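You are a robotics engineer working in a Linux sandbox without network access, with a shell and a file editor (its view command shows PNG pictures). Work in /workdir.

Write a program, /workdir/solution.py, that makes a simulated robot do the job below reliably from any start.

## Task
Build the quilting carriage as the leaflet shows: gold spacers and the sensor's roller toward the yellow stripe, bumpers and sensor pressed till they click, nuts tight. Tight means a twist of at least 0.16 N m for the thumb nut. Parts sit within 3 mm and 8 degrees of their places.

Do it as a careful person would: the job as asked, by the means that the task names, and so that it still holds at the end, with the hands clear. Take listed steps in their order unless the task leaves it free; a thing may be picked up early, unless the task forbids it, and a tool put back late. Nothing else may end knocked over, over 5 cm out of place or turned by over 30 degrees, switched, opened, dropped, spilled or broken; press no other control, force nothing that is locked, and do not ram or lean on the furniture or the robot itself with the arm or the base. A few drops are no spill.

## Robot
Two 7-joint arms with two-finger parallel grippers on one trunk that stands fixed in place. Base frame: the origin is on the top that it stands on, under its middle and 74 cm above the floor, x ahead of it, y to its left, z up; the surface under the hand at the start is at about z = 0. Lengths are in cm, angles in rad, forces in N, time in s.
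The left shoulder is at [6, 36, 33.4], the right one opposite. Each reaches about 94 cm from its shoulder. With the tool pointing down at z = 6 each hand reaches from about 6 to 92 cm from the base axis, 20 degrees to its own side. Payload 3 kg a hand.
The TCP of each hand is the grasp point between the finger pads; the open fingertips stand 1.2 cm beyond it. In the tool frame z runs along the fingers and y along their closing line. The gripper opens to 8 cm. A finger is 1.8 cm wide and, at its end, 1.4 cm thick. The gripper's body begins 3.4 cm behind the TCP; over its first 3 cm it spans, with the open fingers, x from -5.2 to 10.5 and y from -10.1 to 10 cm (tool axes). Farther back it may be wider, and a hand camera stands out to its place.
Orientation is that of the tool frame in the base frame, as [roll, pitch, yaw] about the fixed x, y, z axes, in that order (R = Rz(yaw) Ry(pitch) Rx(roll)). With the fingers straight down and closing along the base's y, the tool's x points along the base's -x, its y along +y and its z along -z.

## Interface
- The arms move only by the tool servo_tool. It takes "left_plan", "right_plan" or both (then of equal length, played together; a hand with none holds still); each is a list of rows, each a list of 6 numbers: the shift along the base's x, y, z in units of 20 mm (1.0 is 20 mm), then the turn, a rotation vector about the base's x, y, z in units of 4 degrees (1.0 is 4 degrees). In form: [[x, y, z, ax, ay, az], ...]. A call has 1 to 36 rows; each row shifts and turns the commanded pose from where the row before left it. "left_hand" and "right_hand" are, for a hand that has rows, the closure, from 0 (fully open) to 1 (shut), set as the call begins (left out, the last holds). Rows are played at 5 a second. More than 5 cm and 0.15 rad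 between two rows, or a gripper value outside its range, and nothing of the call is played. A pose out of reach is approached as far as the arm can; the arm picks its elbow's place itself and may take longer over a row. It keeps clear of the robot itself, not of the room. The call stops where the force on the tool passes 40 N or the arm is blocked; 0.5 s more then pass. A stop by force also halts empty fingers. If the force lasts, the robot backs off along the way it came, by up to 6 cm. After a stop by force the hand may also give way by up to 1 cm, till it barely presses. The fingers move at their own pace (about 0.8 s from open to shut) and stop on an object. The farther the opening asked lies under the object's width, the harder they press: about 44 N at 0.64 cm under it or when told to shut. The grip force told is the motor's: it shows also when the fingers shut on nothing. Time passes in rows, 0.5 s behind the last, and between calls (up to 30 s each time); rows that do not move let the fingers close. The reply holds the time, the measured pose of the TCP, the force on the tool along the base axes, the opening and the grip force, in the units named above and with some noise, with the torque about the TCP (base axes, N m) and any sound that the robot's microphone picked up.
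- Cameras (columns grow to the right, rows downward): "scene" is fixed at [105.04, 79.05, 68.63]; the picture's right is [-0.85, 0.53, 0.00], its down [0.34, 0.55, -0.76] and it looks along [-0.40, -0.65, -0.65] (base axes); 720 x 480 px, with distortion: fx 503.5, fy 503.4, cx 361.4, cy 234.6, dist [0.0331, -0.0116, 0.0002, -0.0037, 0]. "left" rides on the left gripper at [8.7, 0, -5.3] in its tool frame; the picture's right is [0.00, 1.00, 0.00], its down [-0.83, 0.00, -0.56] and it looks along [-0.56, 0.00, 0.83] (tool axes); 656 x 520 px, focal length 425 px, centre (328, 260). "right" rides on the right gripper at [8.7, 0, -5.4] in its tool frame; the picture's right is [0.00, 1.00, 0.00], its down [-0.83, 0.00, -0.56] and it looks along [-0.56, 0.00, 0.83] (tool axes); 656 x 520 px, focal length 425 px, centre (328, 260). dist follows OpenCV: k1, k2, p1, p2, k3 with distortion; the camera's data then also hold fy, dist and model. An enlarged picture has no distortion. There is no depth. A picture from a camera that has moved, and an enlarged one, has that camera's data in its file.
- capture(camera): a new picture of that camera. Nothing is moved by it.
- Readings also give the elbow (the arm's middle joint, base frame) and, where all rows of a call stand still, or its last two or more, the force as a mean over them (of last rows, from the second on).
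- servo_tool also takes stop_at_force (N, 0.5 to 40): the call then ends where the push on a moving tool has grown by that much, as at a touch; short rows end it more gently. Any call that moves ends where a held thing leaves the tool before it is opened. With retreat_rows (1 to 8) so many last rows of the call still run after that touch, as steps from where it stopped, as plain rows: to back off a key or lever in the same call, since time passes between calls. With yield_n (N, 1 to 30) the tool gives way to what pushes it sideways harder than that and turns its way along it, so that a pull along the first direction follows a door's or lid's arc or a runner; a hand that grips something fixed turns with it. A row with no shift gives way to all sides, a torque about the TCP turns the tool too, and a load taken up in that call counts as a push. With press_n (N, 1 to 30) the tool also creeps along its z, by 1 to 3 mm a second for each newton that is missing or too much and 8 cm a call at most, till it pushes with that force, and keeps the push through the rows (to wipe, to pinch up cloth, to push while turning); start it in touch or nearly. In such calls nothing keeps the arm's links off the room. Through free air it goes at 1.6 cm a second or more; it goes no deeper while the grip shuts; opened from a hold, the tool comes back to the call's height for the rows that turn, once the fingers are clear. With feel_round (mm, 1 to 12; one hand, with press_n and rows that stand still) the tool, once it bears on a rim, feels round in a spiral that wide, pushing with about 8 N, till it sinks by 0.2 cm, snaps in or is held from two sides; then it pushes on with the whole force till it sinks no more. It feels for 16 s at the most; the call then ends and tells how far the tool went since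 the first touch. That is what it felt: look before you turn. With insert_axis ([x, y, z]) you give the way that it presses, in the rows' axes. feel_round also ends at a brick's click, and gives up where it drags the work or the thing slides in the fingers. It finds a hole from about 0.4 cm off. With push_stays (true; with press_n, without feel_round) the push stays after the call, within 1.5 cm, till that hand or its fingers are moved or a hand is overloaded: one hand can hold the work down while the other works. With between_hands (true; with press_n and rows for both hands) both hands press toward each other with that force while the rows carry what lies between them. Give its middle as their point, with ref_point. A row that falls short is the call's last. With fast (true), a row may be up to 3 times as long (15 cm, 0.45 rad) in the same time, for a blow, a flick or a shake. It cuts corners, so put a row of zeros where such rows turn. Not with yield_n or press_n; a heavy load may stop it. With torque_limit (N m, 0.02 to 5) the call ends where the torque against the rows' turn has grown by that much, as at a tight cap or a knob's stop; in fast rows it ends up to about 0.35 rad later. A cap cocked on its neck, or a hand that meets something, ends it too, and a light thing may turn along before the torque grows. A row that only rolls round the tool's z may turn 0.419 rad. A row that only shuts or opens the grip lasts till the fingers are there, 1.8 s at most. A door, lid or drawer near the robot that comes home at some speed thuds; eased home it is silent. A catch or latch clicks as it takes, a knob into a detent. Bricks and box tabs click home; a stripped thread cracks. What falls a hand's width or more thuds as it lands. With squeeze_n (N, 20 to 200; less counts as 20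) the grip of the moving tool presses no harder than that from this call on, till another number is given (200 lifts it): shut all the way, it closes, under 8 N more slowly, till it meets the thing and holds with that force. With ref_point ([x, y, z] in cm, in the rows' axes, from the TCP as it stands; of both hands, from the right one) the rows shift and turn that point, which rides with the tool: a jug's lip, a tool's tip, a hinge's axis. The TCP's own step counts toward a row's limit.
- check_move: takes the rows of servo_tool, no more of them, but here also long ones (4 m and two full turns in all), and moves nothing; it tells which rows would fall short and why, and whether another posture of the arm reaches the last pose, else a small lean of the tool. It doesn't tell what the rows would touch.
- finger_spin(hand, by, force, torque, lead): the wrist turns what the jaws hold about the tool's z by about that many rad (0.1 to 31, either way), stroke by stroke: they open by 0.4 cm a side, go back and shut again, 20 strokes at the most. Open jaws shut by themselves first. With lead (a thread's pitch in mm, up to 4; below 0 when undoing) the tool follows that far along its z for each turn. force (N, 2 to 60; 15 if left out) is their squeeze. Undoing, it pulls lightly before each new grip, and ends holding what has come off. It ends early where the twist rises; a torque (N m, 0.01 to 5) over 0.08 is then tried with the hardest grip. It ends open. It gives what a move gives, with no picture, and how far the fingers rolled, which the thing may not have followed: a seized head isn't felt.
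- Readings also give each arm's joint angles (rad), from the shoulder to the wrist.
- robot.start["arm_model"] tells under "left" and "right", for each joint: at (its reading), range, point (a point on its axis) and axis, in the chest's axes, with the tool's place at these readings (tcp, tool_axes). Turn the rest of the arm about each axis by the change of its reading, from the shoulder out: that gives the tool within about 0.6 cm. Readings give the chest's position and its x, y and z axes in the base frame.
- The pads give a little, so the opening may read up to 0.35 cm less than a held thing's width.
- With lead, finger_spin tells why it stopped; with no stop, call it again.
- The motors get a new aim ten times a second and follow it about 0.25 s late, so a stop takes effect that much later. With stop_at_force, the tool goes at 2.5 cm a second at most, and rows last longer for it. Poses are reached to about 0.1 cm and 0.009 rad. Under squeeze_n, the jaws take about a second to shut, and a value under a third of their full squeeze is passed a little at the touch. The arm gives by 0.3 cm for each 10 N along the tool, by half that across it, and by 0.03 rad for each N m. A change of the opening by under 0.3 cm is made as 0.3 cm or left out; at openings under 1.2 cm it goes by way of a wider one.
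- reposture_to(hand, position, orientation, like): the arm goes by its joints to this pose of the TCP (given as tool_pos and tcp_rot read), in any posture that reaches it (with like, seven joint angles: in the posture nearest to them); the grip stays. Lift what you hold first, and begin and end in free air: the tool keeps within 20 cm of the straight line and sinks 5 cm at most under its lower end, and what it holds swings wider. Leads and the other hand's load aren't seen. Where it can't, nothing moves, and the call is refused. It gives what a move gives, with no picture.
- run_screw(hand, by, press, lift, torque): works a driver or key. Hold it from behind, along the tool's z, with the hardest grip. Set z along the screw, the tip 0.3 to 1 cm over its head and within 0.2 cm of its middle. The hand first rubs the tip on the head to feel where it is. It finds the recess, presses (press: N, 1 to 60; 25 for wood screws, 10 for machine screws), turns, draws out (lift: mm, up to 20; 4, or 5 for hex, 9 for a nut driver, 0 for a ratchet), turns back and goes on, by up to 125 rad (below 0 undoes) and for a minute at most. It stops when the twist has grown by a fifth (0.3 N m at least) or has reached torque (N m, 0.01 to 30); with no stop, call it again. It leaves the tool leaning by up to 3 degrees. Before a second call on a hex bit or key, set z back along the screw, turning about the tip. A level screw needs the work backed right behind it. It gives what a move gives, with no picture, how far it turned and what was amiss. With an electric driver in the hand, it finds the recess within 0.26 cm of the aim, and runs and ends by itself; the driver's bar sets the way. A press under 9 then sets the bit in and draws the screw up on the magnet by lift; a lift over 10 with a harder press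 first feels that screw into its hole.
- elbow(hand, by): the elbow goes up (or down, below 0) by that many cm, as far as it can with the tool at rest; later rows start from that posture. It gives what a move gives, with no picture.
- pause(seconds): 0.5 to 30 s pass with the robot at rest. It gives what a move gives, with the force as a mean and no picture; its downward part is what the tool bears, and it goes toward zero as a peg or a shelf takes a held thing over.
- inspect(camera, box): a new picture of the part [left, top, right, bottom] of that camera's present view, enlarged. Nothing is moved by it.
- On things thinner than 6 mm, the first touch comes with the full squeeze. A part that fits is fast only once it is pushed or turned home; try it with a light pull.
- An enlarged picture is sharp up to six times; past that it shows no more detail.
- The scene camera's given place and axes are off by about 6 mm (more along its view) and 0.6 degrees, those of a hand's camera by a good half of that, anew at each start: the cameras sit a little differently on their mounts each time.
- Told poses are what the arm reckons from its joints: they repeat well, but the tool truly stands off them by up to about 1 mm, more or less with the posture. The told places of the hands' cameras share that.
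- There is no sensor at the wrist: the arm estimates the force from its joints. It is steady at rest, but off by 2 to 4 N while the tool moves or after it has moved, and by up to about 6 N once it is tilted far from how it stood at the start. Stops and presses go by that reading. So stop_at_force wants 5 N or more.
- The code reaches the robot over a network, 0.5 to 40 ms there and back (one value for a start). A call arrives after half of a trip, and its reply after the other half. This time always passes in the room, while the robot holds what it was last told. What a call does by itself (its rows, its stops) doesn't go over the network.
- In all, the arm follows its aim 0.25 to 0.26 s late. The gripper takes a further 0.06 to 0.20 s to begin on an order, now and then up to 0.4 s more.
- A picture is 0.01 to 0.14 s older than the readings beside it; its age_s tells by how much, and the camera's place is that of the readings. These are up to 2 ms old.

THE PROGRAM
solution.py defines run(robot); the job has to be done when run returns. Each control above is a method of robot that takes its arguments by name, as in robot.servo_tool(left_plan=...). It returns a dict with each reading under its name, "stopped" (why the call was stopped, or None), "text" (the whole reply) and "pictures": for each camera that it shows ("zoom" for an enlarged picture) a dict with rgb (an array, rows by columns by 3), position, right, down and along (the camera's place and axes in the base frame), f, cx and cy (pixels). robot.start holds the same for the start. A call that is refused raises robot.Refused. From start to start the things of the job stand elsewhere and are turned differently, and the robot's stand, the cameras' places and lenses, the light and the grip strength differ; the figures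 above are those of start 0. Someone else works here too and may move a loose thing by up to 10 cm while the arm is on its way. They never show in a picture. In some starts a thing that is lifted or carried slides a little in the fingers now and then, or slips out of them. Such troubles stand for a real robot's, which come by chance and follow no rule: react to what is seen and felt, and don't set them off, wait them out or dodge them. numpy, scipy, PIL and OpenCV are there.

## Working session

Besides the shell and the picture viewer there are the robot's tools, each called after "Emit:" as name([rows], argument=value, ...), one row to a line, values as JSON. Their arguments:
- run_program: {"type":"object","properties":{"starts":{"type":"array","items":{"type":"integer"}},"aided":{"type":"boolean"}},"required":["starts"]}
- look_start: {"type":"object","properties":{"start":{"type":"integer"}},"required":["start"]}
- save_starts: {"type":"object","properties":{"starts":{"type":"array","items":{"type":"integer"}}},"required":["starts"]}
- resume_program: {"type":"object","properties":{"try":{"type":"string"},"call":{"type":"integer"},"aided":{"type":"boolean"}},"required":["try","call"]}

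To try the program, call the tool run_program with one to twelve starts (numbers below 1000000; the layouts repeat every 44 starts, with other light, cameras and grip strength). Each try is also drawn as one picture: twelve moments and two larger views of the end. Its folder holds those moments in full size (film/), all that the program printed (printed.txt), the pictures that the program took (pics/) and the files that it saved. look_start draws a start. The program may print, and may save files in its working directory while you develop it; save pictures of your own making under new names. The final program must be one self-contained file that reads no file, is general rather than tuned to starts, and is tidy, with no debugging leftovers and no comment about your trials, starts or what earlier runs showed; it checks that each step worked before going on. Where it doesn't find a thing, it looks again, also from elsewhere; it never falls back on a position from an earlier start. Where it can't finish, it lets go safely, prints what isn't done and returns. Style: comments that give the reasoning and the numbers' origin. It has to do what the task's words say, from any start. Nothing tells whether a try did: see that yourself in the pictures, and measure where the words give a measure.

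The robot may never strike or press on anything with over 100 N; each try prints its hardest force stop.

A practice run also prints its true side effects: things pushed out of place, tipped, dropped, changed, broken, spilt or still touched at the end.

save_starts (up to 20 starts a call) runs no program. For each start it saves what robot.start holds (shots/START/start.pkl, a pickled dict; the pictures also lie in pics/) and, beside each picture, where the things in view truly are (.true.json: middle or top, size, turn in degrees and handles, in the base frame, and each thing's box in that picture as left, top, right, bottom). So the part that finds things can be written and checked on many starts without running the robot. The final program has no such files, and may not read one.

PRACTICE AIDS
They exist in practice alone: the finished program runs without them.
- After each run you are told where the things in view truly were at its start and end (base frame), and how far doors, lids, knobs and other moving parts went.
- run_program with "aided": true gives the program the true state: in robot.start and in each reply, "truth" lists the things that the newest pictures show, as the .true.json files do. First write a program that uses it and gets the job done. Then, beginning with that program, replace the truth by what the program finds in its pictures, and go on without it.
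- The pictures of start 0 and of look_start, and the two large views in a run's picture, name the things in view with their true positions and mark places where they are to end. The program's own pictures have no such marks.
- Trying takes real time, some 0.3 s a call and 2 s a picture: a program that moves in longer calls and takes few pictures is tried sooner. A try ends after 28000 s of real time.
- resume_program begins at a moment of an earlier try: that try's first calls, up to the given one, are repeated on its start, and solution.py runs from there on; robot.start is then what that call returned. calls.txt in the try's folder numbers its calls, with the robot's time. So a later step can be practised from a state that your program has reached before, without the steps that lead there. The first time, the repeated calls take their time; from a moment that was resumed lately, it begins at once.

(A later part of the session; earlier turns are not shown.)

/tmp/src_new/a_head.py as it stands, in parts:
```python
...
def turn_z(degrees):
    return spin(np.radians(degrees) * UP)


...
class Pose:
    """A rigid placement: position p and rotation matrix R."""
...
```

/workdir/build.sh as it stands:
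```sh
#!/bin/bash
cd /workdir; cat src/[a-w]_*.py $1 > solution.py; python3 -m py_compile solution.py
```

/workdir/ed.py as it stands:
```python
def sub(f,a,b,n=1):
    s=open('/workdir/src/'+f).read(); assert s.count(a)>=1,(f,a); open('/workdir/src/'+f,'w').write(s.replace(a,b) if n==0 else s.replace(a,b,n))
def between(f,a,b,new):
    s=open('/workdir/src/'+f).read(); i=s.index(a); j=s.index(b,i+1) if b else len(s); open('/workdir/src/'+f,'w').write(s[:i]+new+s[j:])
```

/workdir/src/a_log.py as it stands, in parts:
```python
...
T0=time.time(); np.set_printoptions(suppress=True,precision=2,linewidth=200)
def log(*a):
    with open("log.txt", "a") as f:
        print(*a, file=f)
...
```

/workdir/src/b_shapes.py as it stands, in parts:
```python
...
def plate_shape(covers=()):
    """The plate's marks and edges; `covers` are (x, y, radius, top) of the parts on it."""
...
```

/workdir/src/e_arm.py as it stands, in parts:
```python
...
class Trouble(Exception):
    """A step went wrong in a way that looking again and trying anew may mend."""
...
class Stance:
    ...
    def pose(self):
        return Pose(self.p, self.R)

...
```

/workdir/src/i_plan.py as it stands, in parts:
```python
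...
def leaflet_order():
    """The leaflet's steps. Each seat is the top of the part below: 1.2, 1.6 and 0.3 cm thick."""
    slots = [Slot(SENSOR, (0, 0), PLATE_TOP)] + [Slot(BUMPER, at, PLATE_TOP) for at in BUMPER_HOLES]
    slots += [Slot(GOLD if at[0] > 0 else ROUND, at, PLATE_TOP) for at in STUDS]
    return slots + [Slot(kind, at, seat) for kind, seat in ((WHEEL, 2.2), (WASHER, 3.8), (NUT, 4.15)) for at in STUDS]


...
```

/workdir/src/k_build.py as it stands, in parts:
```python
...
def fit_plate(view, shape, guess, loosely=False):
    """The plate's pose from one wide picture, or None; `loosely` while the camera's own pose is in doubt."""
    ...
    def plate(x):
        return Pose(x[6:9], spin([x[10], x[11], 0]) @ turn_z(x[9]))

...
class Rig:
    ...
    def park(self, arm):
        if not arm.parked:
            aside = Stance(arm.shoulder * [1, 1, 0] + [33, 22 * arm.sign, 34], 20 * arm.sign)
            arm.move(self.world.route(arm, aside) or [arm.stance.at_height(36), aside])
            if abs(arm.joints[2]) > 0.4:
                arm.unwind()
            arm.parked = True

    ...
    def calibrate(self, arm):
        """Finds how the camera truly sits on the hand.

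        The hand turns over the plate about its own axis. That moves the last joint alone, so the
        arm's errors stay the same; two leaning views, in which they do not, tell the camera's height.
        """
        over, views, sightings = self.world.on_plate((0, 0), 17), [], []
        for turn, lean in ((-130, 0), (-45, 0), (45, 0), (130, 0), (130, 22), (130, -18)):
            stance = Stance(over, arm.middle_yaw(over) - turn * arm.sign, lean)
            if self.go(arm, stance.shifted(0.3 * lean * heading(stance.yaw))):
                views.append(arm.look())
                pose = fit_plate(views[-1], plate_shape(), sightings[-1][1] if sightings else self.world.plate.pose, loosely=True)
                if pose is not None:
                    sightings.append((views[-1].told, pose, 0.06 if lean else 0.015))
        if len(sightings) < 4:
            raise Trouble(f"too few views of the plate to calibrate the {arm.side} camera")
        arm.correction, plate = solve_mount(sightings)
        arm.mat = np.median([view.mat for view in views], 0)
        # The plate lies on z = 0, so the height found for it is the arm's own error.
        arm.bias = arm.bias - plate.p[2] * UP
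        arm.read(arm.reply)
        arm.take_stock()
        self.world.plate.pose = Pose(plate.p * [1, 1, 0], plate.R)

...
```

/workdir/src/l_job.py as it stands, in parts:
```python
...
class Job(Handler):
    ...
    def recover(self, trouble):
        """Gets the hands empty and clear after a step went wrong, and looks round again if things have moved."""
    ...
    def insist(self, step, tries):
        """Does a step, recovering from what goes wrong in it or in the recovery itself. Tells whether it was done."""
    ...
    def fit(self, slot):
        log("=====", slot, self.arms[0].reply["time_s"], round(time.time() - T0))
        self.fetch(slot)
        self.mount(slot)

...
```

```bash
cd /workdir && cat src/l_job.py
```

```text
# ---------------------------------------------------------------- handling the parts

class Blocked(Trouble):
    """There is no room for the fingers."""


class Handler(Rig):
    """Measures loose parts, picks them up and lays them down."""

    def close_look(self, arm, part, views, reach):
        """Adds a close picture of a part to `views` and locates the part in them: (score, pose)."""
        near = part.pose.p
        views.append(arm.look(near, part.kind.radius + reach + 0.5))
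        score, pose = locate(views, part.kind, near, self.world, reach, part.pose if part.located else None)
        log("look", part.kind.name, round(score, 2), pose.p, round(pose.tilt), len(views))
        show(views[-1], [(part.kind.shape, pose)], "look")
        return score, pose

    def examine(self, part):
        """Measures a part, and its close neighbours, since the fingers must pass between them."""
        views = []
        # A clear sighting scores 1.1 to 1.5 and bare ground under 0.6. Steel on its rim needs a second side.
        for needed in (1.05, 0.8, 0.75):
            arm = self.face(part.pose.p, 19, unlike=views)
            score, pose = self.close_look(arm, part, views, 1.6)
            if score > needed or (score < 0.45 and len(views) > 1):
                break
        if score <= needed:
            self.world.parts.remove(part)
            raise Missing(f"no {part.kind.name} where one was expected")
        part.pose, part.located, part.doubtful = pose, True, False
        for other in self.neighbours(part):
            if not other.located:
                score, found = self.close_look(arm, other, [], 1.6)
                if score > 1.0:
                    other.pose, other.located = found, True

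    def neighbours(self, part):
        """The loose parts that leave less than a finger's thickness and its play beside a part, the nearest first."""
        gaps = {other: flat_distance(other.pose.p, part.pose.p) - other.kind.radius - part.kind.radius
                for other in self.world.parts if other is not part and not other.doubtful}
        return sorted((other for other in gaps if gaps[other] < 2.6), key=gaps.get)

    def take(self, part, slot):
        """Picks a part up, with a last look from just above it. Gives the landing planned for it, if any."""
        for _ in range(3):
            for grip, landing in itertools.islice(plans(self.world, part, slot, self.arms), 10):
                log("plan", grip.arm.side, grip.stance.p, round(grip.stance.yaw), grip.stance.lean, round(grip.opening, 1), round(grip.room, 2), "ROUGH" * grip.rough, landing and (landing.stance.p, round(landing.stance.yaw), landing.stance.lean, round(grip.tilt(landing.stance.lean)), landing.hole), round(time.time() - T0))
                if self.go(grip.arm, grip.stance.shifted(5 * UP), grip.opening) and grip.arm.can_follow([grip.stance]):
                    break
            else:
                raise Blocked(f"the fingers cannot get at a {part.kind.name}")
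            arm, before = grip.arm, part.pose
            score, pose = self.close_look(arm, part, [], 0.6)
            if score < 0.6:
                self.world.parts.remove(part)
                raise Missing(f"a {part.kind.name} has been moved")
            # On its rim steel shows little from some sides; then the first measure stands.
            if score > 0.9:
                part.pose = pose
            turned = min(angle_between(part.pose.axis, sign * before.axis) for sign in (1, -1))
            if np.linalg.norm(part.pose.p - before.p) < 0.3 and turned < 7:
                break
        else:
            raise Trouble(f"a {part.kind.name} does not lie still")
        goal = grip.stance.shifted(part.pose.p - before.p)
        arm.approach(goal, (2.6, 1.9))
        if arm.feel(goal) and arm.pose.p[2] > goal.p[2] + 0.25:
            raise Missing(f"the fingers met something on the way down to a {part.kind.name}")
        if grip.held.p[2] > DEEPEST + 0.1 and part.kind is WASHER:
            arm.feel(goal.shifted(-0.8 * UP), step=0.1)
        self.close_on(grip)
        return landing

    def close_on(self, grip):
        arm, part = grip.arm, grip.part
        planned = grip.held.p[1]
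        grip.held = arm.pose.inverse() @ part.pose
        grip.held.p[1] = planned    # the fingers centre it between them
        arm.set_fingers(0)
        # The pads give by up to 0.35 cm; a hexagon may turn from its corners onto its flats.
        least = 1.0 if grip.rough else min(grip.width, part.kind.width) - 0.4
        if not least < arm.gap < grip.width + 0.2:
            raise Missing(f"the fingers did not close on a {part.kind.name}")
        self.grip, arm.holding = grip, True
        arm.move([arm.stance.shifted(1.2 * UP)], shift=0.4)
        arm.move([arm.stance.shifted(2.5 * UP)], shift=1.2)

    def check_grip(self, view):
        """Measures how the part sits in the fingers, for it may have slid."""
        grip, shape, tool = self.grip, self.grip.part.kind.shape, view.tool
        support, pose = best_fit(view, shape, [tool @ grip.held], (0.1, 0.06, 0.04, 1, 3, 3), frame=tool.R)
        starts = [tool @ Pose(grip.held.p + (x, 0, z), spin([0, np.radians(pitch), 0]) @ grip.held.R)
                  for x in (-0.3, 0, 0.3) for z in (-0.25, 0, 0.25, 0.5) for pitch in (-15, 0, 15)]
        slid = best_fit(view, shape, starts, (0.2, 0.06, 0.2, 2, 8, 3), frame=tool.R)
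        log("grip", round(support, 2), (tool.inverse() @ pose).p - grip.held.p, round(angle_between(pose.axis, (tool @ grip.held).axis), 1), "alt", round(slid[0], 2), (tool.inverse() @ slid[1]).p - grip.held.p, round(angle_between(slid[1].axis, (tool @ grip.held).axis), 1))
        # One picture tells little about the distance, so a slide is believed only if it fits clearly better.
        if slid[0] > support + 0.15:
            support, pose = slid
        if support < 0.45:
            raise Trouble(f"a {grip.part.kind.name} cannot be made out in the fingers")
        grip.held = tool.inverse() @ pose

    def sight(self, mark, pose):
        """One picture of the held part and of a stud's tip or a hole under it. Gives where that is."""
        arm = self.grip.arm
        view = arm.look((arm.pose(self.grip.held.p) + pose.p) / 2, 3.8)
        self.check_grip(view)
        starts = [pose.shifted([x, y, 0]) for x, y in itertools.product((0, -0.25, 0.25, -0.5, 0.5), repeat=2)]
        support, found = best_fit(view, mark, starts, (0.3, 0.3, 0.01, 0.01, 0.01, 0.01))
        log("sight", round(support, 2), found.p - pose.p)
        show(view, [(self.grip.part.kind.shape, arm.pose @ self.grip.held), (mark, found)], "sight")
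        if support < 0.5:
            raise Missing("a stud or hole is not where it was")
        return found.p

    def let_go(self, rest):
        """Opens the fingers just clear of the part and lifts them off."""
        grip, arm = self.grip, self.grip.arm
        grip.part.pose, self.grip = rest, None
        arm.set_fingers(grip.width + 0.9)
        arm.move([arm.stance.shifted(1.5 * UP)], shift=0.5)
        arm.move([arm.stance.shifted(3.5 * UP)])

    def set_down(self, landing):
        grip, arm, goal = self.grip, self.grip.arm, landing.stance
        if not self.go(arm, goal.shifted(3 * UP)):
            raise Trouble("there is no way to the place for setting a part down")
        if landing.hole is not None:
            hole = self.sight(holes_shape(0.475), Pose(landing.hole))
            goal = Stance.placing(grip.held(STEM_TIP), hole, goal.yaw, goal.lean)
            if grip.tilt(goal.lean) > 25:
                raise Trouble("a bumper has turned in the fingers")
            arm.approach(goal, (1.0, 0.55, 0.25))
            if arm.feel(goal.shifted(-0.5 * UP), step=0.15) and arm.pose.p[2] > goal.p[2] - 0.15:
                raise Trouble("a bumper's stem missed the holder's hole")
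        else:
            arm.move([goal.shifted(2 * UP)])
            # A part that has slid in the fingers touches up to 0.5 cm early; more than that is something in the way.
            if arm.feel(goal, step=0.25) and arm.pose.p[2] > goal.p[2] + 0.8:
                self.world.bumps.append([*landing.rest.p[:2], 4.0, 3.0])
                raise Missing("the place for setting a part down is taken")
        self.let_go(landing.rest)

    def put_away(self):
        """Lays down what is held, as level as the hand can: in a free place, or else where it came from."""
        grip = self.grip
        lean = min(range(-30, 41, 10), key=lambda lean: abs(lean) if grip.part.kind is BUMPER or grip.rough else grip.tilt(lean))
        for landing in list(itertools.islice(flat_landings(self.world, grip, lean), 1)) + [Landing(grip.stance, grip.origin)]:
            try:
                return self.set_down(landing)
            except Trouble:
                if not grip.arm.holding:
                    raise
                grip.arm.move([grip.arm.stance.shifted(3 * UP)])
        raise Trouble(f"there is no place to lay a {grip.part.kind.name} down")

    def make_room(self, part):
        """Takes a neighbour out of the way of a part that the fingers cannot get at."""
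        for other in self.neighbours(part):
            try:
                self.examine(other)
                return self.set_down(self.take(other, None))
            except Blocked:
                continue
        raise Blocked(f"the fingers cannot get at a {part.kind.name}")

    def choose(self, slot):
        """The handiest part for a slot; the table is looked over anew if there is none."""
        for fresh in (False, True):
            if fresh:
                self.survey()
            parts = [part for part in self.world.parts if part.kind is slot.kind and (fresh or not part.doubtful)]
            if parts:
                return min(parts, key=lambda part: self.failures_near(part) + 1.5 * part.doubtful + 2 * max(0, 0.6 - part.score)
                           - 0.5 * part.located + flat_distance(part.pose.p, slot.pose(self.world).p) / 60)
        raise Trouble(f"no {slot.kind.name} is to be seen")

    def failures_near(self, part):
        return sum(flat_distance(point, part.pose.p) < 2 for point in self.failures)

    def fetch(self, slot):
        """Gets a part into the fingers, level and ready for its slot; it is laid down anew as often as that takes."""
        part = self.choose(slot)
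        try:
            for _ in range(6):
                self.examine(part)
                try:
                    landing = self.take(part, slot)
                except Blocked:
                    self.make_room(part)
                    continue
                if landing is None:
                    return
                self.set_down(landing)
            raise Trouble(f"a {slot.kind.name} would not lie level")
        except Trouble:
            self.failures.append(part.pose.p)
            raise


# ---------------------------------------------------------------- building

STROKE = 115     # the hand turns a nut between this and as far the other way from its middle yaw
PITCH = 0.125    # M8: a nut runs down its 0.75 cm in six turns
TIGHT = 0.22     # N m: the task's 0.16 and twice the noise of the measure; the fingers slip at about 0.4


class Job(Handler):
    def mount(self, slot):
        """Fits the held part and checks that it sits."""
        grip, arm, kind, world = self.grip, self.grip.arm, slot.kind, self.world
        stance, low = mounting_stance(world, grip, slot), np.array([0, 0, -kind.below])
        mark = world.plate.pose @ Pose([*slot.at, slot.entry])
        # The camera looks under the part at about 45 degrees, so that hovers a good radius over the mark.
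        hover = 2.5 if kind is SENSOR else max(2.0, kind.radius + 0.8)
        if stance is None or not self.go(arm, Stance.placing(grip.held(low), mark.p + hover * UP, stance.yaw)):
            raise Trouble(f"there is no way to the place of the {slot}")
        point = self.sight(slot.mark, mark)
        if grip.tilt() > (4 if kind is NUT else 12):
            raise Trouble(f"a {kind.name} has turned in the fingers")
        lean = -grip.pitch() if grip.tilt() > 3 and kind is not NUT else 0
        yaw = stance.yaw + (wrap(mark.yaw - (arm.pose @ grip.held).yaw) if kind is SENSOR else 0)
        entry = Stance.placing(grip.held(low), point, yaw, lean)
        seated = entry.shifted((slot.seat - slot.entry + kind.shoulder - kind.below) * UP)
        arm.sounds = ""
        arm.approach(entry, (1.0, 0.55, 0.25))
        if kind is NUT:
            self.screw_on(entry, seated, point)
        else:
            self.slide_in(entry, min(0.9, entry.p[2] - seated.p[2] - 0.25))
            if slot.on_stud:
                arm.feel(arm.stance.at_height(release_height(grip, slot)))
            else:
                self.press_home(seated)
        self.let_go(slot.pose(world))
        self.check_seat(arm, slot, grip.part)

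    def slide_in(self, entry, depth):
        """Lowers the part into its hole or onto its stud, feeling round if it lands on the rim."""
        arm = self.grip.arm
        # Chamfers pull the part in from 1.5 mm off, which takes about 10 N against the arm's give.
        if arm.feel(entry.shifted(-depth * UP), 12, step=0.15) and arm.pose.p[2] > entry.p[2] - 0.3:
            arm.play([arm.aim] * 3, press_n=8, feel_round=4)
            log("ROUND", short(arm.reply)[0])
            arm.take_stock()
            if arm.pose.p[2] > entry.p[2] - 0.3:
                raise Trouble(f"a {self.grip.part.kind.name} did not find its place")

    def press_home(self, seated):
        """Presses till the catch snaps. The arm gives 0.3 cm for each 10 N, so the aim lies under the seat."""
        arm = self.grip.arm
        for force in (30, 38):
            arm.feel(arm.stance.at_height(seated.p[2] - 1.9), force, step=0.15)
            if "snap" in arm.sounds or "click" in arm.sounds:
                break
        else:
            raise Trouble(f"the {self.grip.part.kind.name} did not click")
        if not arm.reply["stopped"]:
            arm.move([arm.stance.at_height(arm.pose.p[2] + 0.1)])

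    def stroke(self, arm, axis, start, end):
        """Turns a nut from one yaw to another, with the TCP at `axis`. Gives the twist that it then bore.

        The wrist's torque reading is off by 0.1 N m after any move, but steady at rest. So the
        twist is the change of the reading as the fingers open.
        """
        if not arm.holding:
            arm.roll(start)
            arm.move([Stance(axis, start)])    # centred anew each time, lest the loose plate be dragged along
            arm.set_fingers(0)
            if abs(arm.gap - NUT.width) > 0.4:
                self.grip = None
                raise Missing("a thumb nut has come off its stud")
        arm.roll(end)
        loaded = arm.twist
        arm.play([arm.aim] * 5, NUT.width + 0.9)
        log("stroke", round(start - end), round(loaded - arm.twist, 2), arm.pose.p - axis, arm.reply["time_s"])
        return abs(loaded - arm.twist)

    def screw_on(self, entry, seated, stud):
        """Starts a nut on its thread, runs it down and tightens it."""
        grip, arm = self.grip, self.grip.arm
        if not arm.feel(entry.shifted(-0.8 * UP), step=0.15):
            raise Missing("a thumb nut missed its stud")
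        log("nut touch", arm.pose.p - entry.p)
        top = arm.pose.p[2] - 0.06    # 2 N of the arm's give, for the thread to take
        arm.move([arm.stance.at_height(top)])
        middle, turned, twist = arm.middle_yaw(stud), 0.0, 0.0
        start, end = arm.stance.yaw, middle - STROKE
        for _ in range(24):
            twist = self.stroke(arm, np.r_[stud[:2], max(top - PITCH * turned / 360, seated.p[2])], start, end)
            turned += start - end
            if twist > TIGHT:
                return log("TIGHT", round(turned), round(twist, 2))
            # Once it is down, short strokes will do: what the ribs let the fingers bear differs from stroke to stroke.
            start, end = (middle + 20, middle - 20) if twist > 0.1 else (middle + STROKE, middle - STROKE)
        raise Trouble("a thumb nut does not get tight")

    def check_seat(self, arm, slot, part):
        """Looks whether the part just let go sits in its place; if not it counts as loose again."""
        world, kind, seated = self.world, slot.kind, slot.pose(self.world)
        view = arm.look(seated.p, 3.4)
        edges, flat = EdgeSearch(view, seated.p, 1.2), (0.3, 0.3, 0.01, 1, 1, 10)
        starts = [edges.slide(kind.shape, seated @ Pose(R=turn_z(turn)))[1] for turn in ((0, 15, 30, 45) if kind is GOLD else (0,))]
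        support, pose = best_fit(view, kind.shape, starts + [seated], flat)
        off = 0.0
        if slot.on_stud:
            # Seen aslant, a part that hangs too high seems to lie beside the stud's tip, or a nut beside its wheel.
            shape, z = (WHEEL.shape, 3.0) if kind is NUT else (STUD, STUD_TOP)
            starts = [Pose([pose.p[0] + x, pose.p[1] + y, z]) for x, y in itertools.product((0, -0.3, 0.3), repeat=2)]
            seen, axis = best_fit(view, shape, starts, flat)
            off = flat_distance(axis.p, pose.p)
            log("axis", round(seen, 2), round(off, 2))
        log("VERIFY", slot, round(support, 2), pose.p - seated.p, round(pose.tilt, 1), round(wrap(pose.yaw - seated.yaw)))
        show(view, [(kind.shape, pose)] + ([(shape, axis)] if slot.on_stud else []), "verify")
        if support < 0.5 or off > 0.25:
            raise Trouble(f"the {slot} does not sit right")
        world.parts.remove(part)
        world.fitted.append(part)
        if flat_distance(pose.p, seated.p) > 0.35:
            self.check_plate()

    def recover(self, trouble):
        """Gets the hands empty and clear after a step went wrong, and looks round again if things have moved."""
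        if self.grip is not None and not self.grip.arm.holding:
            self.grip = None
        for arm in self.arms:
            if arm.pose.p[2] < 8.5:
                if not arm.holding:
                    arm.set_fingers(max(arm.opening, min(arm.gap + 1, FULL_GAP)))
                arm.move([arm.stance.at_height(9)], shift=1)
        if self.grip is not None:
            self.put_away()
        if isinstance(trouble, Missing):
            self.check_plate()
            self.survey()

    def insist(self, step, tries):
        """Does a step, recovering from what goes wrong in it or in the recovery itself. Tells whether it was done."""
        trouble = None
        for _ in range(tries):
            try:
                if trouble is not None:
                    self.recover(trouble)
                step()
                return True
            except Trouble as new:
                log("TROUBLE", new)
                print(f"trouble: {new}")
                trouble = new
        return False

    def fit(self, slot):
        log("=====", slot, self.arms[0].reply["time_s"], round(time.time() - T0))
        self.fetch(slot)
        self.mount(slot)

    def build(self):
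        self.find_plate()
        for arm in self.arms[::-1]:
            self.calibrate(arm)
        self.survey()
        for slot in leaflet_order():
            if not self.insist(lambda: self.fit(slot), 8):
                log("GIVEUP", slot)
                return
        for arm in self.arms:
            self.park(arm)
        log("DONE", round(time.time() - T0))


def run(robot):
    Job(robot).build()
```

```bash
cd /workdir && python3 - <<'E'
from ed import *
between('l_job.py','    def build(self):',None,'''    def withdraw(self):
        """Leaves the hands empty and clear of the work."""
        self.recover(None)
        for arm in self.arms if self.world else ():
            self.park(arm)

    def build(self):
        """Works through the leaflet as far as it gets. Gives the slots that stay empty."""
        left, right = self.arms
        todo = leaflet_order()
        if all(self.insist(step, 3) for step in (self.find_plate, lambda: self.calibrate(right), lambda: self.calibrate(left), self.survey)):
            while todo and self.insist(lambda: self.fit(todo[0]), 8):
                todo.pop(0)
        if not self.insist(self.withdraw, 3):
            print("the hands could not be taken clear")
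        log("GIVEUP" if todo else "DONE", round(time.time() - T0))
        return todo


def run(robot):
    todo = Job(robot).build()
    print("not done: " + "; ".join(map(str, todo)) if todo else "the carriage is built")
''')
sub('l_job.py','except Trouble as new:','except (Trouble, self.robot.Refused) as new:')
sub('k_build.py','''        if len(sightings) < 4:
            raise Trouble(f"too few''','''                    self.world.plate.pose = Pose(pose.p * [1, 1, 0], turn_z(pose.yaw))
        if len(sightings) < 4:
            raise Trouble(f"too few''')
sub('k_build.py','fit_plate(views[-1], plate_shape(), sightings[-1][1] if sightings else self.world.plate.pose, loosely=True)','fit_plate(views[-1], plate_shape(), sightings[-1][1] if sightings else self.world.plate.pose, loosely=True)')
E
./build.sh; sed -n '/def calibrate/,/def tour/p' src/k_build.py
```

```text
    def calibrate(self, arm):
        """Finds how the camera truly sits on the hand.

        The hand turns over the plate about its own axis. That moves the last joint alone, so the
        arm's errors stay the same; two leaning views, in which they do not, tell the camera's height.
        """
        over, views, sightings = self.world.on_plate((0, 0), 17), [], []
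        for turn, lean in ((-130, 0), (-45, 0), (45, 0), (130, 0), (130, 22), (130, -18)):
            stance = Stance(over, arm.middle_yaw(over) - turn * arm.sign, lean)
            if self.go(arm, stance.shifted(0.3 * lean * heading(stance.yaw))):
                views.append(arm.look())
                pose = fit_plate(views[-1], plate_shape(), sightings[-1][1] if sightings else self.world.plate.pose, loosely=True)
                if pose is not None:
                    sightings.append((views[-1].told, pose, 0.06 if lean else 0.015))
                    self.world.plate.pose = Pose(pose.p * [1, 1, 0], turn_z(pose.yaw))
        if len(sightings) < 4:
            raise Trouble(f"too few views of the plate to calibrate the {arm.side} camera")
        arm.correction, plate = solve_mount(sightings)
        arm.mat = np.median([view.mat for view in views], 0)
        # The plate lies on z = 0, so the height found for it is the arm's own error.
        arm.bias = arm.bias - plate.p[2] * UP
        arm.read(arm.reply)
        arm.take_stock()
        self.world.plate.pose = Pose(plate.p * [1, 1, 0], plate.R)

    def tour(self):
```

Emit:
run_program(starts=[44,7,25,3,11,20,42,32])

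```text
start 44: the program ran to its end; ended at 1274 s after 914 calls; force stops 0; side effects: none; picture: runs/021_start44/film.png
truly, at the start (base frame, cm): carriage plate middle [56.0, 14.0, 2.5], turned 90.0 degrees; hexagonal spacer middle [42.2, 14.7, 0.6], turned -71.0 degrees; steel washer middle [64.2, 33.7, 2.2], turned 87.0 degrees; grooved wheel middle [51.0, -21.0, 1.6], turned 90.0 degrees; hexagonal spacer middle [63.0, -22.1, 1.4], turned 141.0 degrees; grooved wheel middle [70.8, 4.1, 0.8], turned -47.0 degrees; steel washer middle [58.6, 34.0, 2.2], turned 87.0 degrees; round spacer middle [69.1, -23.0, 0.9], turned 84.0 degrees; steel washer middle [53.0, 34.2, 2.2], turned 87.0 degrees; grooved wheel middle [53.6, -32.5, 0.8], turned 52.0 degrees; round spacer middle [59.8, -12.5, 1.4], turned -15.0 degrees; grooved wheel middle [47.8, -3.8, 1.6], turned 157.0 degrees; steel washer middle [47.4, 34.5, 2.2], turned 87.0 degrees; thumb nut middle [42.6, 37.3, 0.8], turned -53.0 degrees; stitch sensor middle [51.3, 47.1, 2.2], turned 87.0 degrees; thumb nut middle [58.9, 39.8, 2.0], turned 87.0 degrees
truly, at the end (base frame, cm): carriage plate middle [56.0, 13.9, 2.5], turned 85.0 degrees; hexagonal spacer middle [62.1, 20.9, 1.6], turned -75.0 degrees; steel washer middle [62.1, 20.9, 4.0], turned 79.0 degrees; grooved wheel middle [51.1, 21.8, 3.0], turned 88.0 degrees; hexagonal spacer middle [60.8, 5.9, 1.6], turned 137.0 degrees; grooved wheel middle [62.1, 20.9, 3.0], turned -51.0 degrees; steel washer middle [60.8, 5.9, 4.0], turned 83.0 degrees; round spacer middle [49.8, 6.9, 1.6], turned 154.0 degrees; steel washer middle [51.1, 21.8, 4.0], turned 84.0 degrees; grooved wheel middle [49.8, 6.9, 3.0], turned 49.0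 degrees; round spacer middle [51.1, 21.8, 1.6], turned -24.0 degrees; grooved wheel middle [60.8, 5.9, 3.0], turned 152.0 degrees; steel washer middle [49.8, 6.9, 4.0], turned 72.0 degrees; thumb nut middle [51.2, 21.8, 5.0], turned -42.0 degrees; stitch sensor middle [57.1, 13.8, 2.0], turned 85.0 degrees; thumb nut middle [62.1, 20.8, 5.0], turned 96.0 degrees
trouble: no round spacer where one was expected
the carriage is built

start 7: the program ran to its end; ended at 1951 s after 1487 calls; force stops 1, the hardest at 40 N; side effects: none; picture: runs/021_start7/film.png
truly, at the start (base frame, cm): carriage plate middle [56.0, 14.0, 2.5], turned 90.0 degrees; hexagonal spacer middle [42.2, 5.0, 0.6], turned 154.0 degrees; steel washer middle [64.4, 34.5, 2.2], turned 90.0 degrees; grooved wheel middle [51.0, -21.0, 1.6], turned 90.0 degrees; hexagonal spacer middle [71.3, 13.5, 0.6], turned 57.0 degrees; grooved wheel middle [32.3, -10.5, 0.8], turned 154.0 degrees; steel washer middle [58.8, 34.5, 2.2], turned 90.0 degrees; round spacer middle [41.8, 16.9, 0.6], turned -50.0 degrees; steel washer middle [53.2, 34.5, 2.2], turned 90.0 degrees; grooved wheel middle [71.8, -3.5, 0.8], turned 148.0 degrees; round spacer middle [40.0, 10.0, 0.6], turned 134.0 degrees; grooved wheel middle [67.8, -12.6, 1.6], turned 133.0 degrees; steel washer middle [47.6, 34.5, 2.2], turned 90.0 degrees; thumb nut middle [42.1, 33.8, 0.8], turned 137.0 degrees; stitch sensor middle [50.9, 47.3, 2.2], turned 90.0 degrees; thumb nut middle [58.8, 40.3, 2.0], turned 90.0 degrees
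truly, at the end (base frame, cm): carriage plate middle [55.5, 14.5, 2.5], turned 73.0 degrees; steel washer middle [58.6, 5.7, 4.0], turned 78.0 degrees; grooved wheel middle [48.1, 8.9, 3.0], turned 77.0 degrees; grooved wheel middle [52.3, 23.2, 3.0], turned 134.0 degrees; steel washer middle [62.9, 20.1, 4.0], turned 78.0 degrees; steel washer middle [52.3, 23.2, 4.0], turned 81.0 degrees; grooved wheel middle [62.9, 20.1, 3.0], turned 138.0 degrees; grooved wheel middle [58.6, 5.7, 3.0], turned 117.0 degrees; steel washer middle [48.1, 8.9, 4.0], turned 77.0 degrees; thumb nut middle [58.5, 5.7, 5.0], turned -75.0 degrees; stitch sensor middle [56.5, 14.1, 2.0], turned 73.0 degrees; thumb nut middle [62.9, 20.0, 5.0], turned 72.0 degrees; thumb nut middle [58.4, 5.6, 6.6], turned 32.0 degrees; rubber bumper middle [58.8, 25.6, 1.6], turned 100.0 degrees; thumb nut middle [52.4, 23.2, 5.0], turned 9.0 degrees; rubber bumper middle [52.1, 3.4, 1.6], turned 29.0 degrees
trouble: a bumper has been moved
trouble: no gold spacer where one was expected
trouble: a part slipped out of the fingers
trouble: the left hand could not turn: stopped in row 11 (left hand): the force on the tool passed its limit at 40 N (the readings are from after the stop); the commanded pose is now the measured one
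trouble: no thumb nut where one was expected
trouble: no thumb nut where one was expected
trouble: no thumb nut is to be seen
trouble: no thumb nut is to be seen
trouble: no thumb nut is to be seen
trouble: no thumb nut is to be seen
trouble: no thumb nut is to be seen
trouble: no thumb nut is to be seen
trouble: no thumb nut is to be seen
not done: thumb nut at (-5.5, -7.5) on the plate

start 25: the program ran to its end; ended at 1700 s after 1231 calls; force stops 0; side effects: none; picture: runs/021_start25/film.png
truly, at the start (base frame, cm): carriage plate middle [55.9, 15.0, 2.5], turned 90.0 degrees; hexagonal spacer middle [50.1, -11.7, 1.4], turned -132.0 degrees; steel washer middle [64.4, 34.5, 2.2], turned 90.0 degrees; grooved wheel middle [53.2, -20.4, 1.6], turned 95.0 degrees; hexagonal spacer middle [32.8, -13.3, 0.6], turned -112.0 degrees; grooved wheel middle [56.7, -33.9, 0.8], turned 11.0 degrees; steel washer middle [58.8, 34.5, 2.2], turned 90.0 degrees; round spacer middle [70.4, -19.3, 1.0], turned -66.0 degrees; steel washer middle [53.2, 34.5, 2.2], turned 90.0 degrees; grooved wheel middle [63.4, -24.6, 1.3], turned 15.0 degrees; round spacer middle [47.3, -19.6, 1.4], turned 161.0 degrees; grooved wheel middle [70.8, 13.1, 0.8], turned -5.0 degrees; steel washer middle [47.6, 34.5, 2.2], turned 90.0 degrees; thumb nut middle [69.8, 42.1, 1.3], turned -90.0 degrees; stitch sensor middle [50.9, 47.3, 2.2], turned 90.0 degrees; thumb nut middle [58.8, 40.3, 2.0], turned 90.0 degrees
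truly, at the end (base frame, cm): carriage plate middle [55.2, 13.9, 2.5], turned 79.0 degrees; grooved wheel middle [59.2, 5.5, 3.0], turned 85.0 degrees; grooved wheel middle [48.4, 7.6, 3.0], turned -1.0 degrees; steel washer middle [48.4, 7.7, 4.0], turned 84.0 degrees; grooved wheel middle [51.2, 22.4, 3.0], turned -2.0 degrees; grooved wheel middle [62.0, 20.3, 3.0], turned -15.0 degrees; thumb nut middle [48.4, 7.6, 5.0], turned 83.0 degrees; stitch sensor middle [56.3, 13.7, 2.0], turned 79.0 degrees; thumb nut middle [62.0, 20.2, 5.0], turned 124.0 degrees; thumb nut middle [59.2, 5.5, 5.0], turned 155.0 degrees; rubber bumper middle [57.4, 25.3, 1.6], turned 58.0 degrees; thumb nut middle [51.2, 22.3, 5.0], turned 95.0 degrees; rubber bumper middle [53.0, 2.5, 1.6], turned -71.0 degrees; nut rack board middle [56.1, 41.5, 1.2], turned 90.0 degrees; yellow t-shirt middle [17.8, 72.2, -0.1], its own corners (two of the hem, then the upper outer ends) [[41.0, 55.9, 0.2], [41.0, 89.2, 0.2], [6.6, 90.4, -8.7], [6.4, 47.3, 0.3]], the middle of its top edge [-2.4, 72.5, 0.2], 100% lying open
trouble: a part slipped out of the fingers
trouble: a bumper's stem missed the holder's hole
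trouble: a gold spacer has been moved
trouble: a part slipped out of the fingers
trouble: a stud or hole is not where it was
the carriage is built

start 3: the program ran to its end; ended at 366 s after 364 calls; force stops 0; side effects: none; picture: runs/021_start3/film.png
truly, at the start (base frame, cm): carriage plate middle [57.6, 15.5, 2.5], turned 94.0 degrees; hexagonal spacer middle [71.5, -14.5, 0.6], turned -147.0 degrees; steel washer middle [64.4, 34.5, 2.2], turned 90.0 degrees; grooved wheel middle [51.0, -21.0, 1.6], turned 90.0 degrees; hexagonal spacer middle [35.2, -18.3, 0.6], turned -44.0 degrees; grooved wheel middle [72.4, 3.0, 0.8], turned -43.0 degrees; steel washer middle [58.8, 34.5, 2.2], turned 90.0 degrees; round spacer middle [74.9, -3.9, 0.6], turned 87.0 degrees; steel washer middle [53.2, 34.5, 2.2], turned 90.0 degrees; grooved wheel middle [58.5, -4.8, 1.6], turned -139.0 degrees; round spacer middle [42.7, 23.1, 0.6], turned 96.0 degrees; grooved wheel middle [47.2, -13.0, 1.6], turned -162.0 degrees; steel washer middle [47.6, 34.5, 2.2], turned 90.0 degrees; thumb nut middle [43.5, 31.2, 1.1], turned 12.0 degrees; stitch sensor middle [50.9, 47.3, 2.2], turned 90.0 degrees; thumb nut middle [58.8, 40.3, 2.0], turned 90.0 degrees
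truly, at the end (base frame, cm): carriage plate middle [57.4, 15.5, 2.5], turned 94.0 degrees; hexagonal spacer middle [71.5, -14.5, 0.6], turned -147.0 degrees; steel washer middle [64.4, 34.4, 2.2], turned 90.0 degrees; grooved wheel middle [51.0, -21.0, 1.6], turned 90.0 degrees; hexagonal spacer middle [35.2, -18.3, 0.6], turned -44.0 degrees; grooved wheel middle [72.4, 3.0, 0.8], turned -43.0 degrees; steel washer middle [58.8, 34.4, 2.2], turned 90.0 degrees; round spacer middle [74.9, -3.9, 0.6], turned 87.0 degrees; steel washer middle [53.2, 34.5, 2.2], turned 90.0 degrees; grooved wheel middle [58.5, -4.8, 1.6], turned -139.0 degrees; round spacer middle [42.7, 23.1, 0.6], turned 96.0 degrees; grooved wheel middle [47.2, -13.0, 1.6], turned -162.0 degrees; steel washer middle [47.6, 34.5, 2.2], turned 90.0 degrees; thumb nut middle [43.3, 31.2, 1.1], turned 13.0 degrees; stitch sensor middle [58.5, 15.6, 2.0], turned 94.0 degrees; thumb nut middle [58.8, 40.2, 2.0], turned 90.0 degrees
trouble: a bumper's stem missed the holder's hole
trouble: a bumper does not lie still
trouble: a bumper does not lie still
trouble: a bumper does not lie still
trouble: a bumper does not lie still
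trouble: a bumper does not lie still
trouble: a bumper does not lie still
trouble: a bumper does not lie still
trouble: a bumper does not lie still
trouble: a bumper does not lie still
not done: bumper at (0, 11.6) on the plate; gold spacer at (5.5, 7.5) on the plate; gold spacer at (5.5, -7.5) on the plate; round spacer at (-5.5, 7.5) on the plate; round spacer at (-5.5, -7.5) on the plate; wheel at (5.5, 7.5) on the plate; wheel at (5.5, -7.5) on the plate; wheel at (-5.5, 7.5) on the plate; wheel at (-5.5, -7.5) on the plate; washer at (5.5, 7.5) on the plate; washer at (5.5, -7.5) on the plate; washer at (-5.5, 7.5) on the plate; washer at (-5.5, -7.5) on the plate; thumb nut at (5.5, 7.5) on the plate; thumb nut at (5.5, -7.5) on the plate; thumb nut at (-5.5, 7.5) on the plate; thumb nut at (-5.5, -7.5) on the plate

start 11: the program ran to its end; ended at 1635 s after 1213 calls; force stops 0; side effects: none; picture: runs/021_start11/film.png
truly, at the start (base frame, cm): carriage plate middle [56.0, 14.0, 2.5], turned 90.0 degrees; hexagonal spacer middle [70.5, -25.9, 0.6], turned 25.0 degrees; steel washer middle [64.4, 34.5, 2.2], turned 90.0 degrees; grooved wheel middle [51.0, -21.0, 1.6], turned 90.0 degrees; hexagonal spacer middle [42.2, 20.8, 0.6], turned 116.0 degrees; grooved wheel middle [56.9, -30.5, 0.8], turned 26.0 degrees; steel washer middle [58.8, 34.5, 2.2], turned 90.0 degrees; round spacer middle [59.5, -14.0, 1.4], turned -107.0 degrees; steel washer middle [53.2, 34.5, 2.2], turned 90.0 degrees; grooved wheel middle [71.8, 5.7, 0.8], turned 107.0 degrees; round spacer middle [32.1, -12.2, 0.6], turned -173.0 degrees; grooved wheel middle [46.0, -8.7, 1.6], turned -33.0 degrees; steel washer middle [47.6, 34.5, 2.2], turned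 90.0 degrees; thumb nut middle [66.7, 45.0, 2.0], turned -164.0 degrees; stitch sensor middle [50.9, 47.3, 2.2], turned 90.0 degrees; thumb nut middle [58.8, 40.3, 2.0], turned 90.0 degrees
truly, at the end (base frame, cm): carriage plate middle [56.1, 13.4, 2.5], turned 83.0 degrees; grooved wheel middle [60.7, 5.3, 3.0], turned 86.0 degrees; grooved wheel middle [51.6, 21.5, 3.0], turned 24.0 degrees; grooved wheel middle [62.5, 20.1, 3.0], turned 103.0 degrees; grooved wheel middle [49.7, 6.7, 3.0], turned -40.0 degrees; thumb nut middle [51.7, 21.5, 5.0], turned -65.0 degrees; stitch sensor middle [57.2, 13.3, 2.0], turned 83.0 degrees; thumb nut middle [62.6, 20.1, 5.0], turned 83.0 degrees; thumb nut middle [60.6, 5.2, 5.0], turned -170.0 degrees; rubber bumper middle [54.7, 1.9, 1.6], turned 113.0 degrees; thumb nut middle [49.7, 6.7, 5.0], turned 50.0 degrees; rubber bumper middle [57.6, 24.9, 1.6], turned 23.0 degrees; nut rack board middle [56.0, 41.2, 1.2], turned 90.0 degrees; yellow t-shirt middle [17.9, 72.2, -0.1], its own corners (two of the hem, then the upper outer ends) [[41.0, 55.8, 0.2], [41.0, 89.2, 0.2], [6.6, 90.4, -8.7], [6.4, 47.3, 0.3]], the middle of its top edge [-2.4, 72.5, 0.2], 100% lying open
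trouble: a bumper's stem missed the holder's hole
trouble: a part slipped out of the fingers
trouble: a thumb nut does not get tight
trouble: no thumb nut where one was expected
trouble: no thumb nut is to be seen
trouble: no thumb nut is to be seen
trouble: no thumb nut is to be seen
trouble: no thumb nut is to be seen
trouble: no thumb nut is to be seen
trouble: no thumb nut is to be seen
not done: thumb nut at (-5.5, -7.5) on the plate

start 20: the program ran to its end; ended at 1133 s after 888 calls; force stops 3, the hardest at 43 N; side effects: carriage nut2 is still touched; carriage wheel3 does not stay where it was left; picture: runs/021_start20/film.png
truly, at the start (base frame, cm): carriage plate middle [56.0, 14.0, 2.5], turned 90.0 degrees; hexagonal spacer middle [42.0, 2.9, 0.6], turned 111.0 degrees; steel washer middle [64.4, 34.5, 2.2], turned 90.0 degrees; grooved wheel middle [51.0, -21.0, 1.6], turned 90.0 degrees; hexagonal spacer middle [43.9, -19.2, 1.1], turned 0.0 degrees; grooved wheel middle [53.4, -3.6, 1.6], turned -100.0 degrees; steel washer middle [58.8, 34.5, 2.2], turned 90.0 degrees; round spacer middle [41.5, 21.5, 0.6], turned 100.0 degrees; steel washer middle [53.2, 34.5, 2.2], turned 90.0 degrees; grooved wheel middle [72.8, -10.7, 0.8], turned 6.0 degrees; round spacer middle [51.4, -28.7, 0.6], turned -169.0 degrees; grooved wheel middle [72.5, 16.6, 0.8], turned -151.0 degrees; steel washer middle [47.6, 34.5, 2.2], turned 90.0 degrees; thumb nut middle [69.5, 30.1, 0.8], turned -13.0 degrees; stitch sensor middle [50.9, 47.3, 2.2], turned 90.0 degrees; thumb nut middle [58.8, 40.3, 2.0], turned 90.0 degrees
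truly, at the end (base frame, cm): carriage plate middle [55.9, 15.4, 5.6], turned 100.0 degrees; hexagonal spacer middle [59.4, 23.7, 2.9], turned 115.0 degrees; steel washer middle [62.9, 9.0, 4.7], turned 104.0 degrees; grooved wheel middle [52.4, 7.1, 7.8], turned 101.0 degrees; hexagonal spacer middle [62.0, 8.9, 2.5], turned 8.0 degrees; grooved wheel middle [62.5, 8.9, 3.8], turned -88.0 degrees; steel washer middle [60.3, 23.8, 5.1], turned 99.0 degrees; round spacer middle [49.3, 21.8, 6.8], turned 107.0 degrees; steel washer middle [52.8, 7.1, 8.6], turned 102.0 degrees; grooved wheel middle [49.8, 21.9, 8.1], turned 18.0 degrees; round spacer middle [51.9, 7.1, 6.5], turned -156.0 degrees; grooved wheel middle [59.9, 23.7, 4.2], turned -139.0 degrees; steel washer middle [50.2, 21.9, 9.0], turned 88.0 degrees; thumb nut middle [63.2, 9.0, 5.7], turned 87.0 degrees; stitch sensor middle [56.8, 15.5, 4.6], turned 99.0 degrees; thumb nut middle [58.9, 40.3, 2.0], turned 90.0 degrees
trouble: the thumb nut at (-5.5, 7.5) on the plate does not sit right
trouble: a stud or hole is not where it was
trouble: there is no place to lay a thumb nut down
trouble: the left arm fell short: out of reach
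trouble: there is no place to lay a thumb nut down
trouble: there is no place to lay a thumb nut down
trouble: there is no place to lay a thumb nut down
trouble: there is no place to lay a thumb nut down
trouble: there is no place to lay a thumb nut down
trouble: there is no place to lay a thumb nut down
trouble: there is no place to lay a thumb nut down
the hands could not be taken clear
not done: thumb nut at (-5.5, 7.5) on the plate; thumb nut at (-5.5, -7.5) on the plate

start 42: the program ran to its end; ended at 728 s after 2341 calls; force stops 0; side effects: none; picture: runs/021_start42/film.png
truly, at the start (base frame, cm): carriage plate middle [44.5, -1.3, 2.5], turned 37.0 degrees; hexagonal spacer middle [41.0, -27.1, 0.6], turned -37.0 degrees; steel washer middle [62.9, 7.1, 2.2], turned 45.0 degrees; grooved wheel middle [14.1, -22.6, 1.6], turned 45.0 degrees; hexagonal spacer middle [27.4, -13.2, 1.4], turned 82.0 degrees; grooved wheel middle [19.9, -43.3, 0.8], turned -30.0 degrees; steel washer middle [58.9, 11.1, 2.2], turned 45.0 degrees; round spacer middle [33.7, 7.9, 0.6], turned -83.0 degrees; steel washer middle [54.9, 15.0, 2.2], turned 45.0 degrees; grooved wheel middle [28.6, -21.6, 1.6], turned -154.0 degrees; round spacer middle [33.9, -33.6, 0.6], turned -177.0 degrees; grooved wheel middle [16.6, -8.8, 1.3], turned -112.0 degrees; steel washer middle [51.0, 19.0, 2.2], turned 45.0 degrees; thumb nut middle [72.0, 24.0, 0.8], turned 49.0 degrees; stitch sensor middle [62.4, 25.7, 2.2], turned 45.0 degrees; thumb nut middle [63.0, 15.2, 2.0], turned 45.0 degrees
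truly, at the end (base frame, cm): carriage plate middle [44.5, -1.2, 2.5], turned 37.0 degrees; steel washer middle [62.8, 7.0, 2.2], turned 45.0 degrees; grooved wheel middle [14.1, -22.6, 1.6], turned 45.0 degrees; hexagonal spacer middle [41.8, -10.1, 1.6], turned 86.0 degrees; grooved wheel middle [19.9, -43.4, 0.8], turned -30.0 degrees; steel washer middle [58.9, 11.0, 2.2], turned 45.0 degrees; round spacer middle [47.1, 7.7, 1.6], turned -82.0 degrees; steel washer middle [54.9, 15.0, 2.2], turned 45.0 degrees; grooved wheel middle [53.7, -1.0, 3.0], turned -154.0 degrees; round spacer middle [35.2, -1.4, 1.6], turned -178.0 degrees; grooved wheel middle [41.9, -10.1, 3.0], turned -106.0 degrees; steel washer middle [51.0, 19.0, 2.2], turned 45.0 degrees; thumb nut middle [72.0, 24.0, 0.8], turned 49.0 degrees; stitch sensor middle [45.1, -2.1, 2.0], turned 37.0 degrees; thumb nut middle [63.0, 15.1, 2.0], turned 45.0 degrees; thumb nut middle [59.0, 19.1, 2.0], turned 45.0 degrees
trouble: a bumper's stem missed the holder's hole
trouble: the fingers cannot get at a wheel
trouble: there is no way to the place for setting a part down
trouble: the fingers cannot get at a wheel
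trouble: there is no way to the place for setting a part down
trouble: the fingers cannot get at a wheel
trouble: there is no way to the place for setting a part down
trouble: the fingers cannot get at a wheel
trouble: there is no way to the place for setting a part down
not done: wheel at (-5.5, 7.5) on the plate; wheel at (-5.5, -7.5) on the plate; washer at (5.5, 7.5) on the plate; washer at (5.5, -7.5) on the plate; washer at (-5.5, 7.5) on the plate; washer at (-5.5, -7.5) on the plate; thumb nut at (5.5, 7.5) on the plate; thumb nut at (5.5, -7.5) on the plate; thumb nut at (-5.5, 7.5) on the plate; thumb nut at (-5.5, -7.5) on the plate

start 32: the program ran to its end; ended at 1376 s after 977 calls; force stops 1, the hardest at 40 N; side effects: none; picture: runs/021_start32/film.png
truly, at the start (base frame, cm): carriage plate middle [56.0, 14.0, 2.5], turned 90.0 degrees; hexagonal spacer middle [48.8, -14.2, 1.4], turned -25.0 degrees; steel washer middle [64.4, 34.5, 2.2], turned 90.0 degrees; grooved wheel middle [51.0, -21.0, 1.6], turned 90.0 degrees; hexagonal spacer middle [41.2, 1.2, 0.6], turned -154.0 degrees; grooved wheel middle [70.7, 4.6, 0.8], turned 162.0 degrees; steel washer middle [58.8, 34.5, 2.2], turned 90.0 degrees; round spacer middle [74.2, -4.3, 0.6], turned 96.0 degrees; steel washer middle [53.2, 34.5, 2.2], turned 90.0 degrees; grooved wheel middle [51.1, -3.2, 1.6], turned 2.0 degrees; round spacer middle [73.8, -15.6, 0.6], turned -43.0 degrees; grooved wheel middle [34.1, -19.8, 0.8], turned -76.0 degrees; steel washer middle [47.6, 34.5, 2.2], turned 90.0 degrees; thumb nut middle [56.6, 52.5, 1.2], turned 114.0 degrees; stitch sensor middle [50.9, 47.3, 2.2], turned 90.0 degrees; thumb nut middle [58.8, 40.3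, 2.0], turned 90.0 degrees
truly, at the end (base frame, cm): carriage plate middle [55.8, 14.2, 2.5], turned 83.0 degrees; steel washer middle [60.5, 6.1, 4.0], turned 83.0 degrees; grooved wheel middle [51.2, 22.3, 3.0], turned 86.0 degrees; grooved wheel middle [62.1, 21.0, 3.0], turned 153.0 degrees; steel washer middle [62.1, 21.0, 4.0], turned 83.0 degrees; steel washer middle [49.5, 7.4, 4.0], turned 80.0 degrees; grooved wheel middle [60.4, 6.1, 3.0], turned -3.0 degrees; grooved wheel middle [49.5, 7.4, 3.0], turned -81.0 degrees; steel washer middle [51.2, 22.2, 4.0], turned 84.0 degrees; thumb nut middle [51.3, 22.3, 5.0], turned 57.0 degrees; stitch sensor middle [56.9, 14.1, 2.0], turned 83.0 degrees; thumb nut middle [62.2, 21.0, 5.0], turned 129.0 degrees; thumb nut middle [60.4, 6.1, 5.0], turned 161.0 degrees; rubber bumper middle [54.5, 2.7, 1.6], turned 56.0 degrees; thumb nut middle [49.5, 7.4, 5.0], turned -165.0 degrees; rubber bumper middle [57.2, 25.7, 1.6], turned 82.0 degrees
trouble: a wheel has been moved
the carriage is built
```

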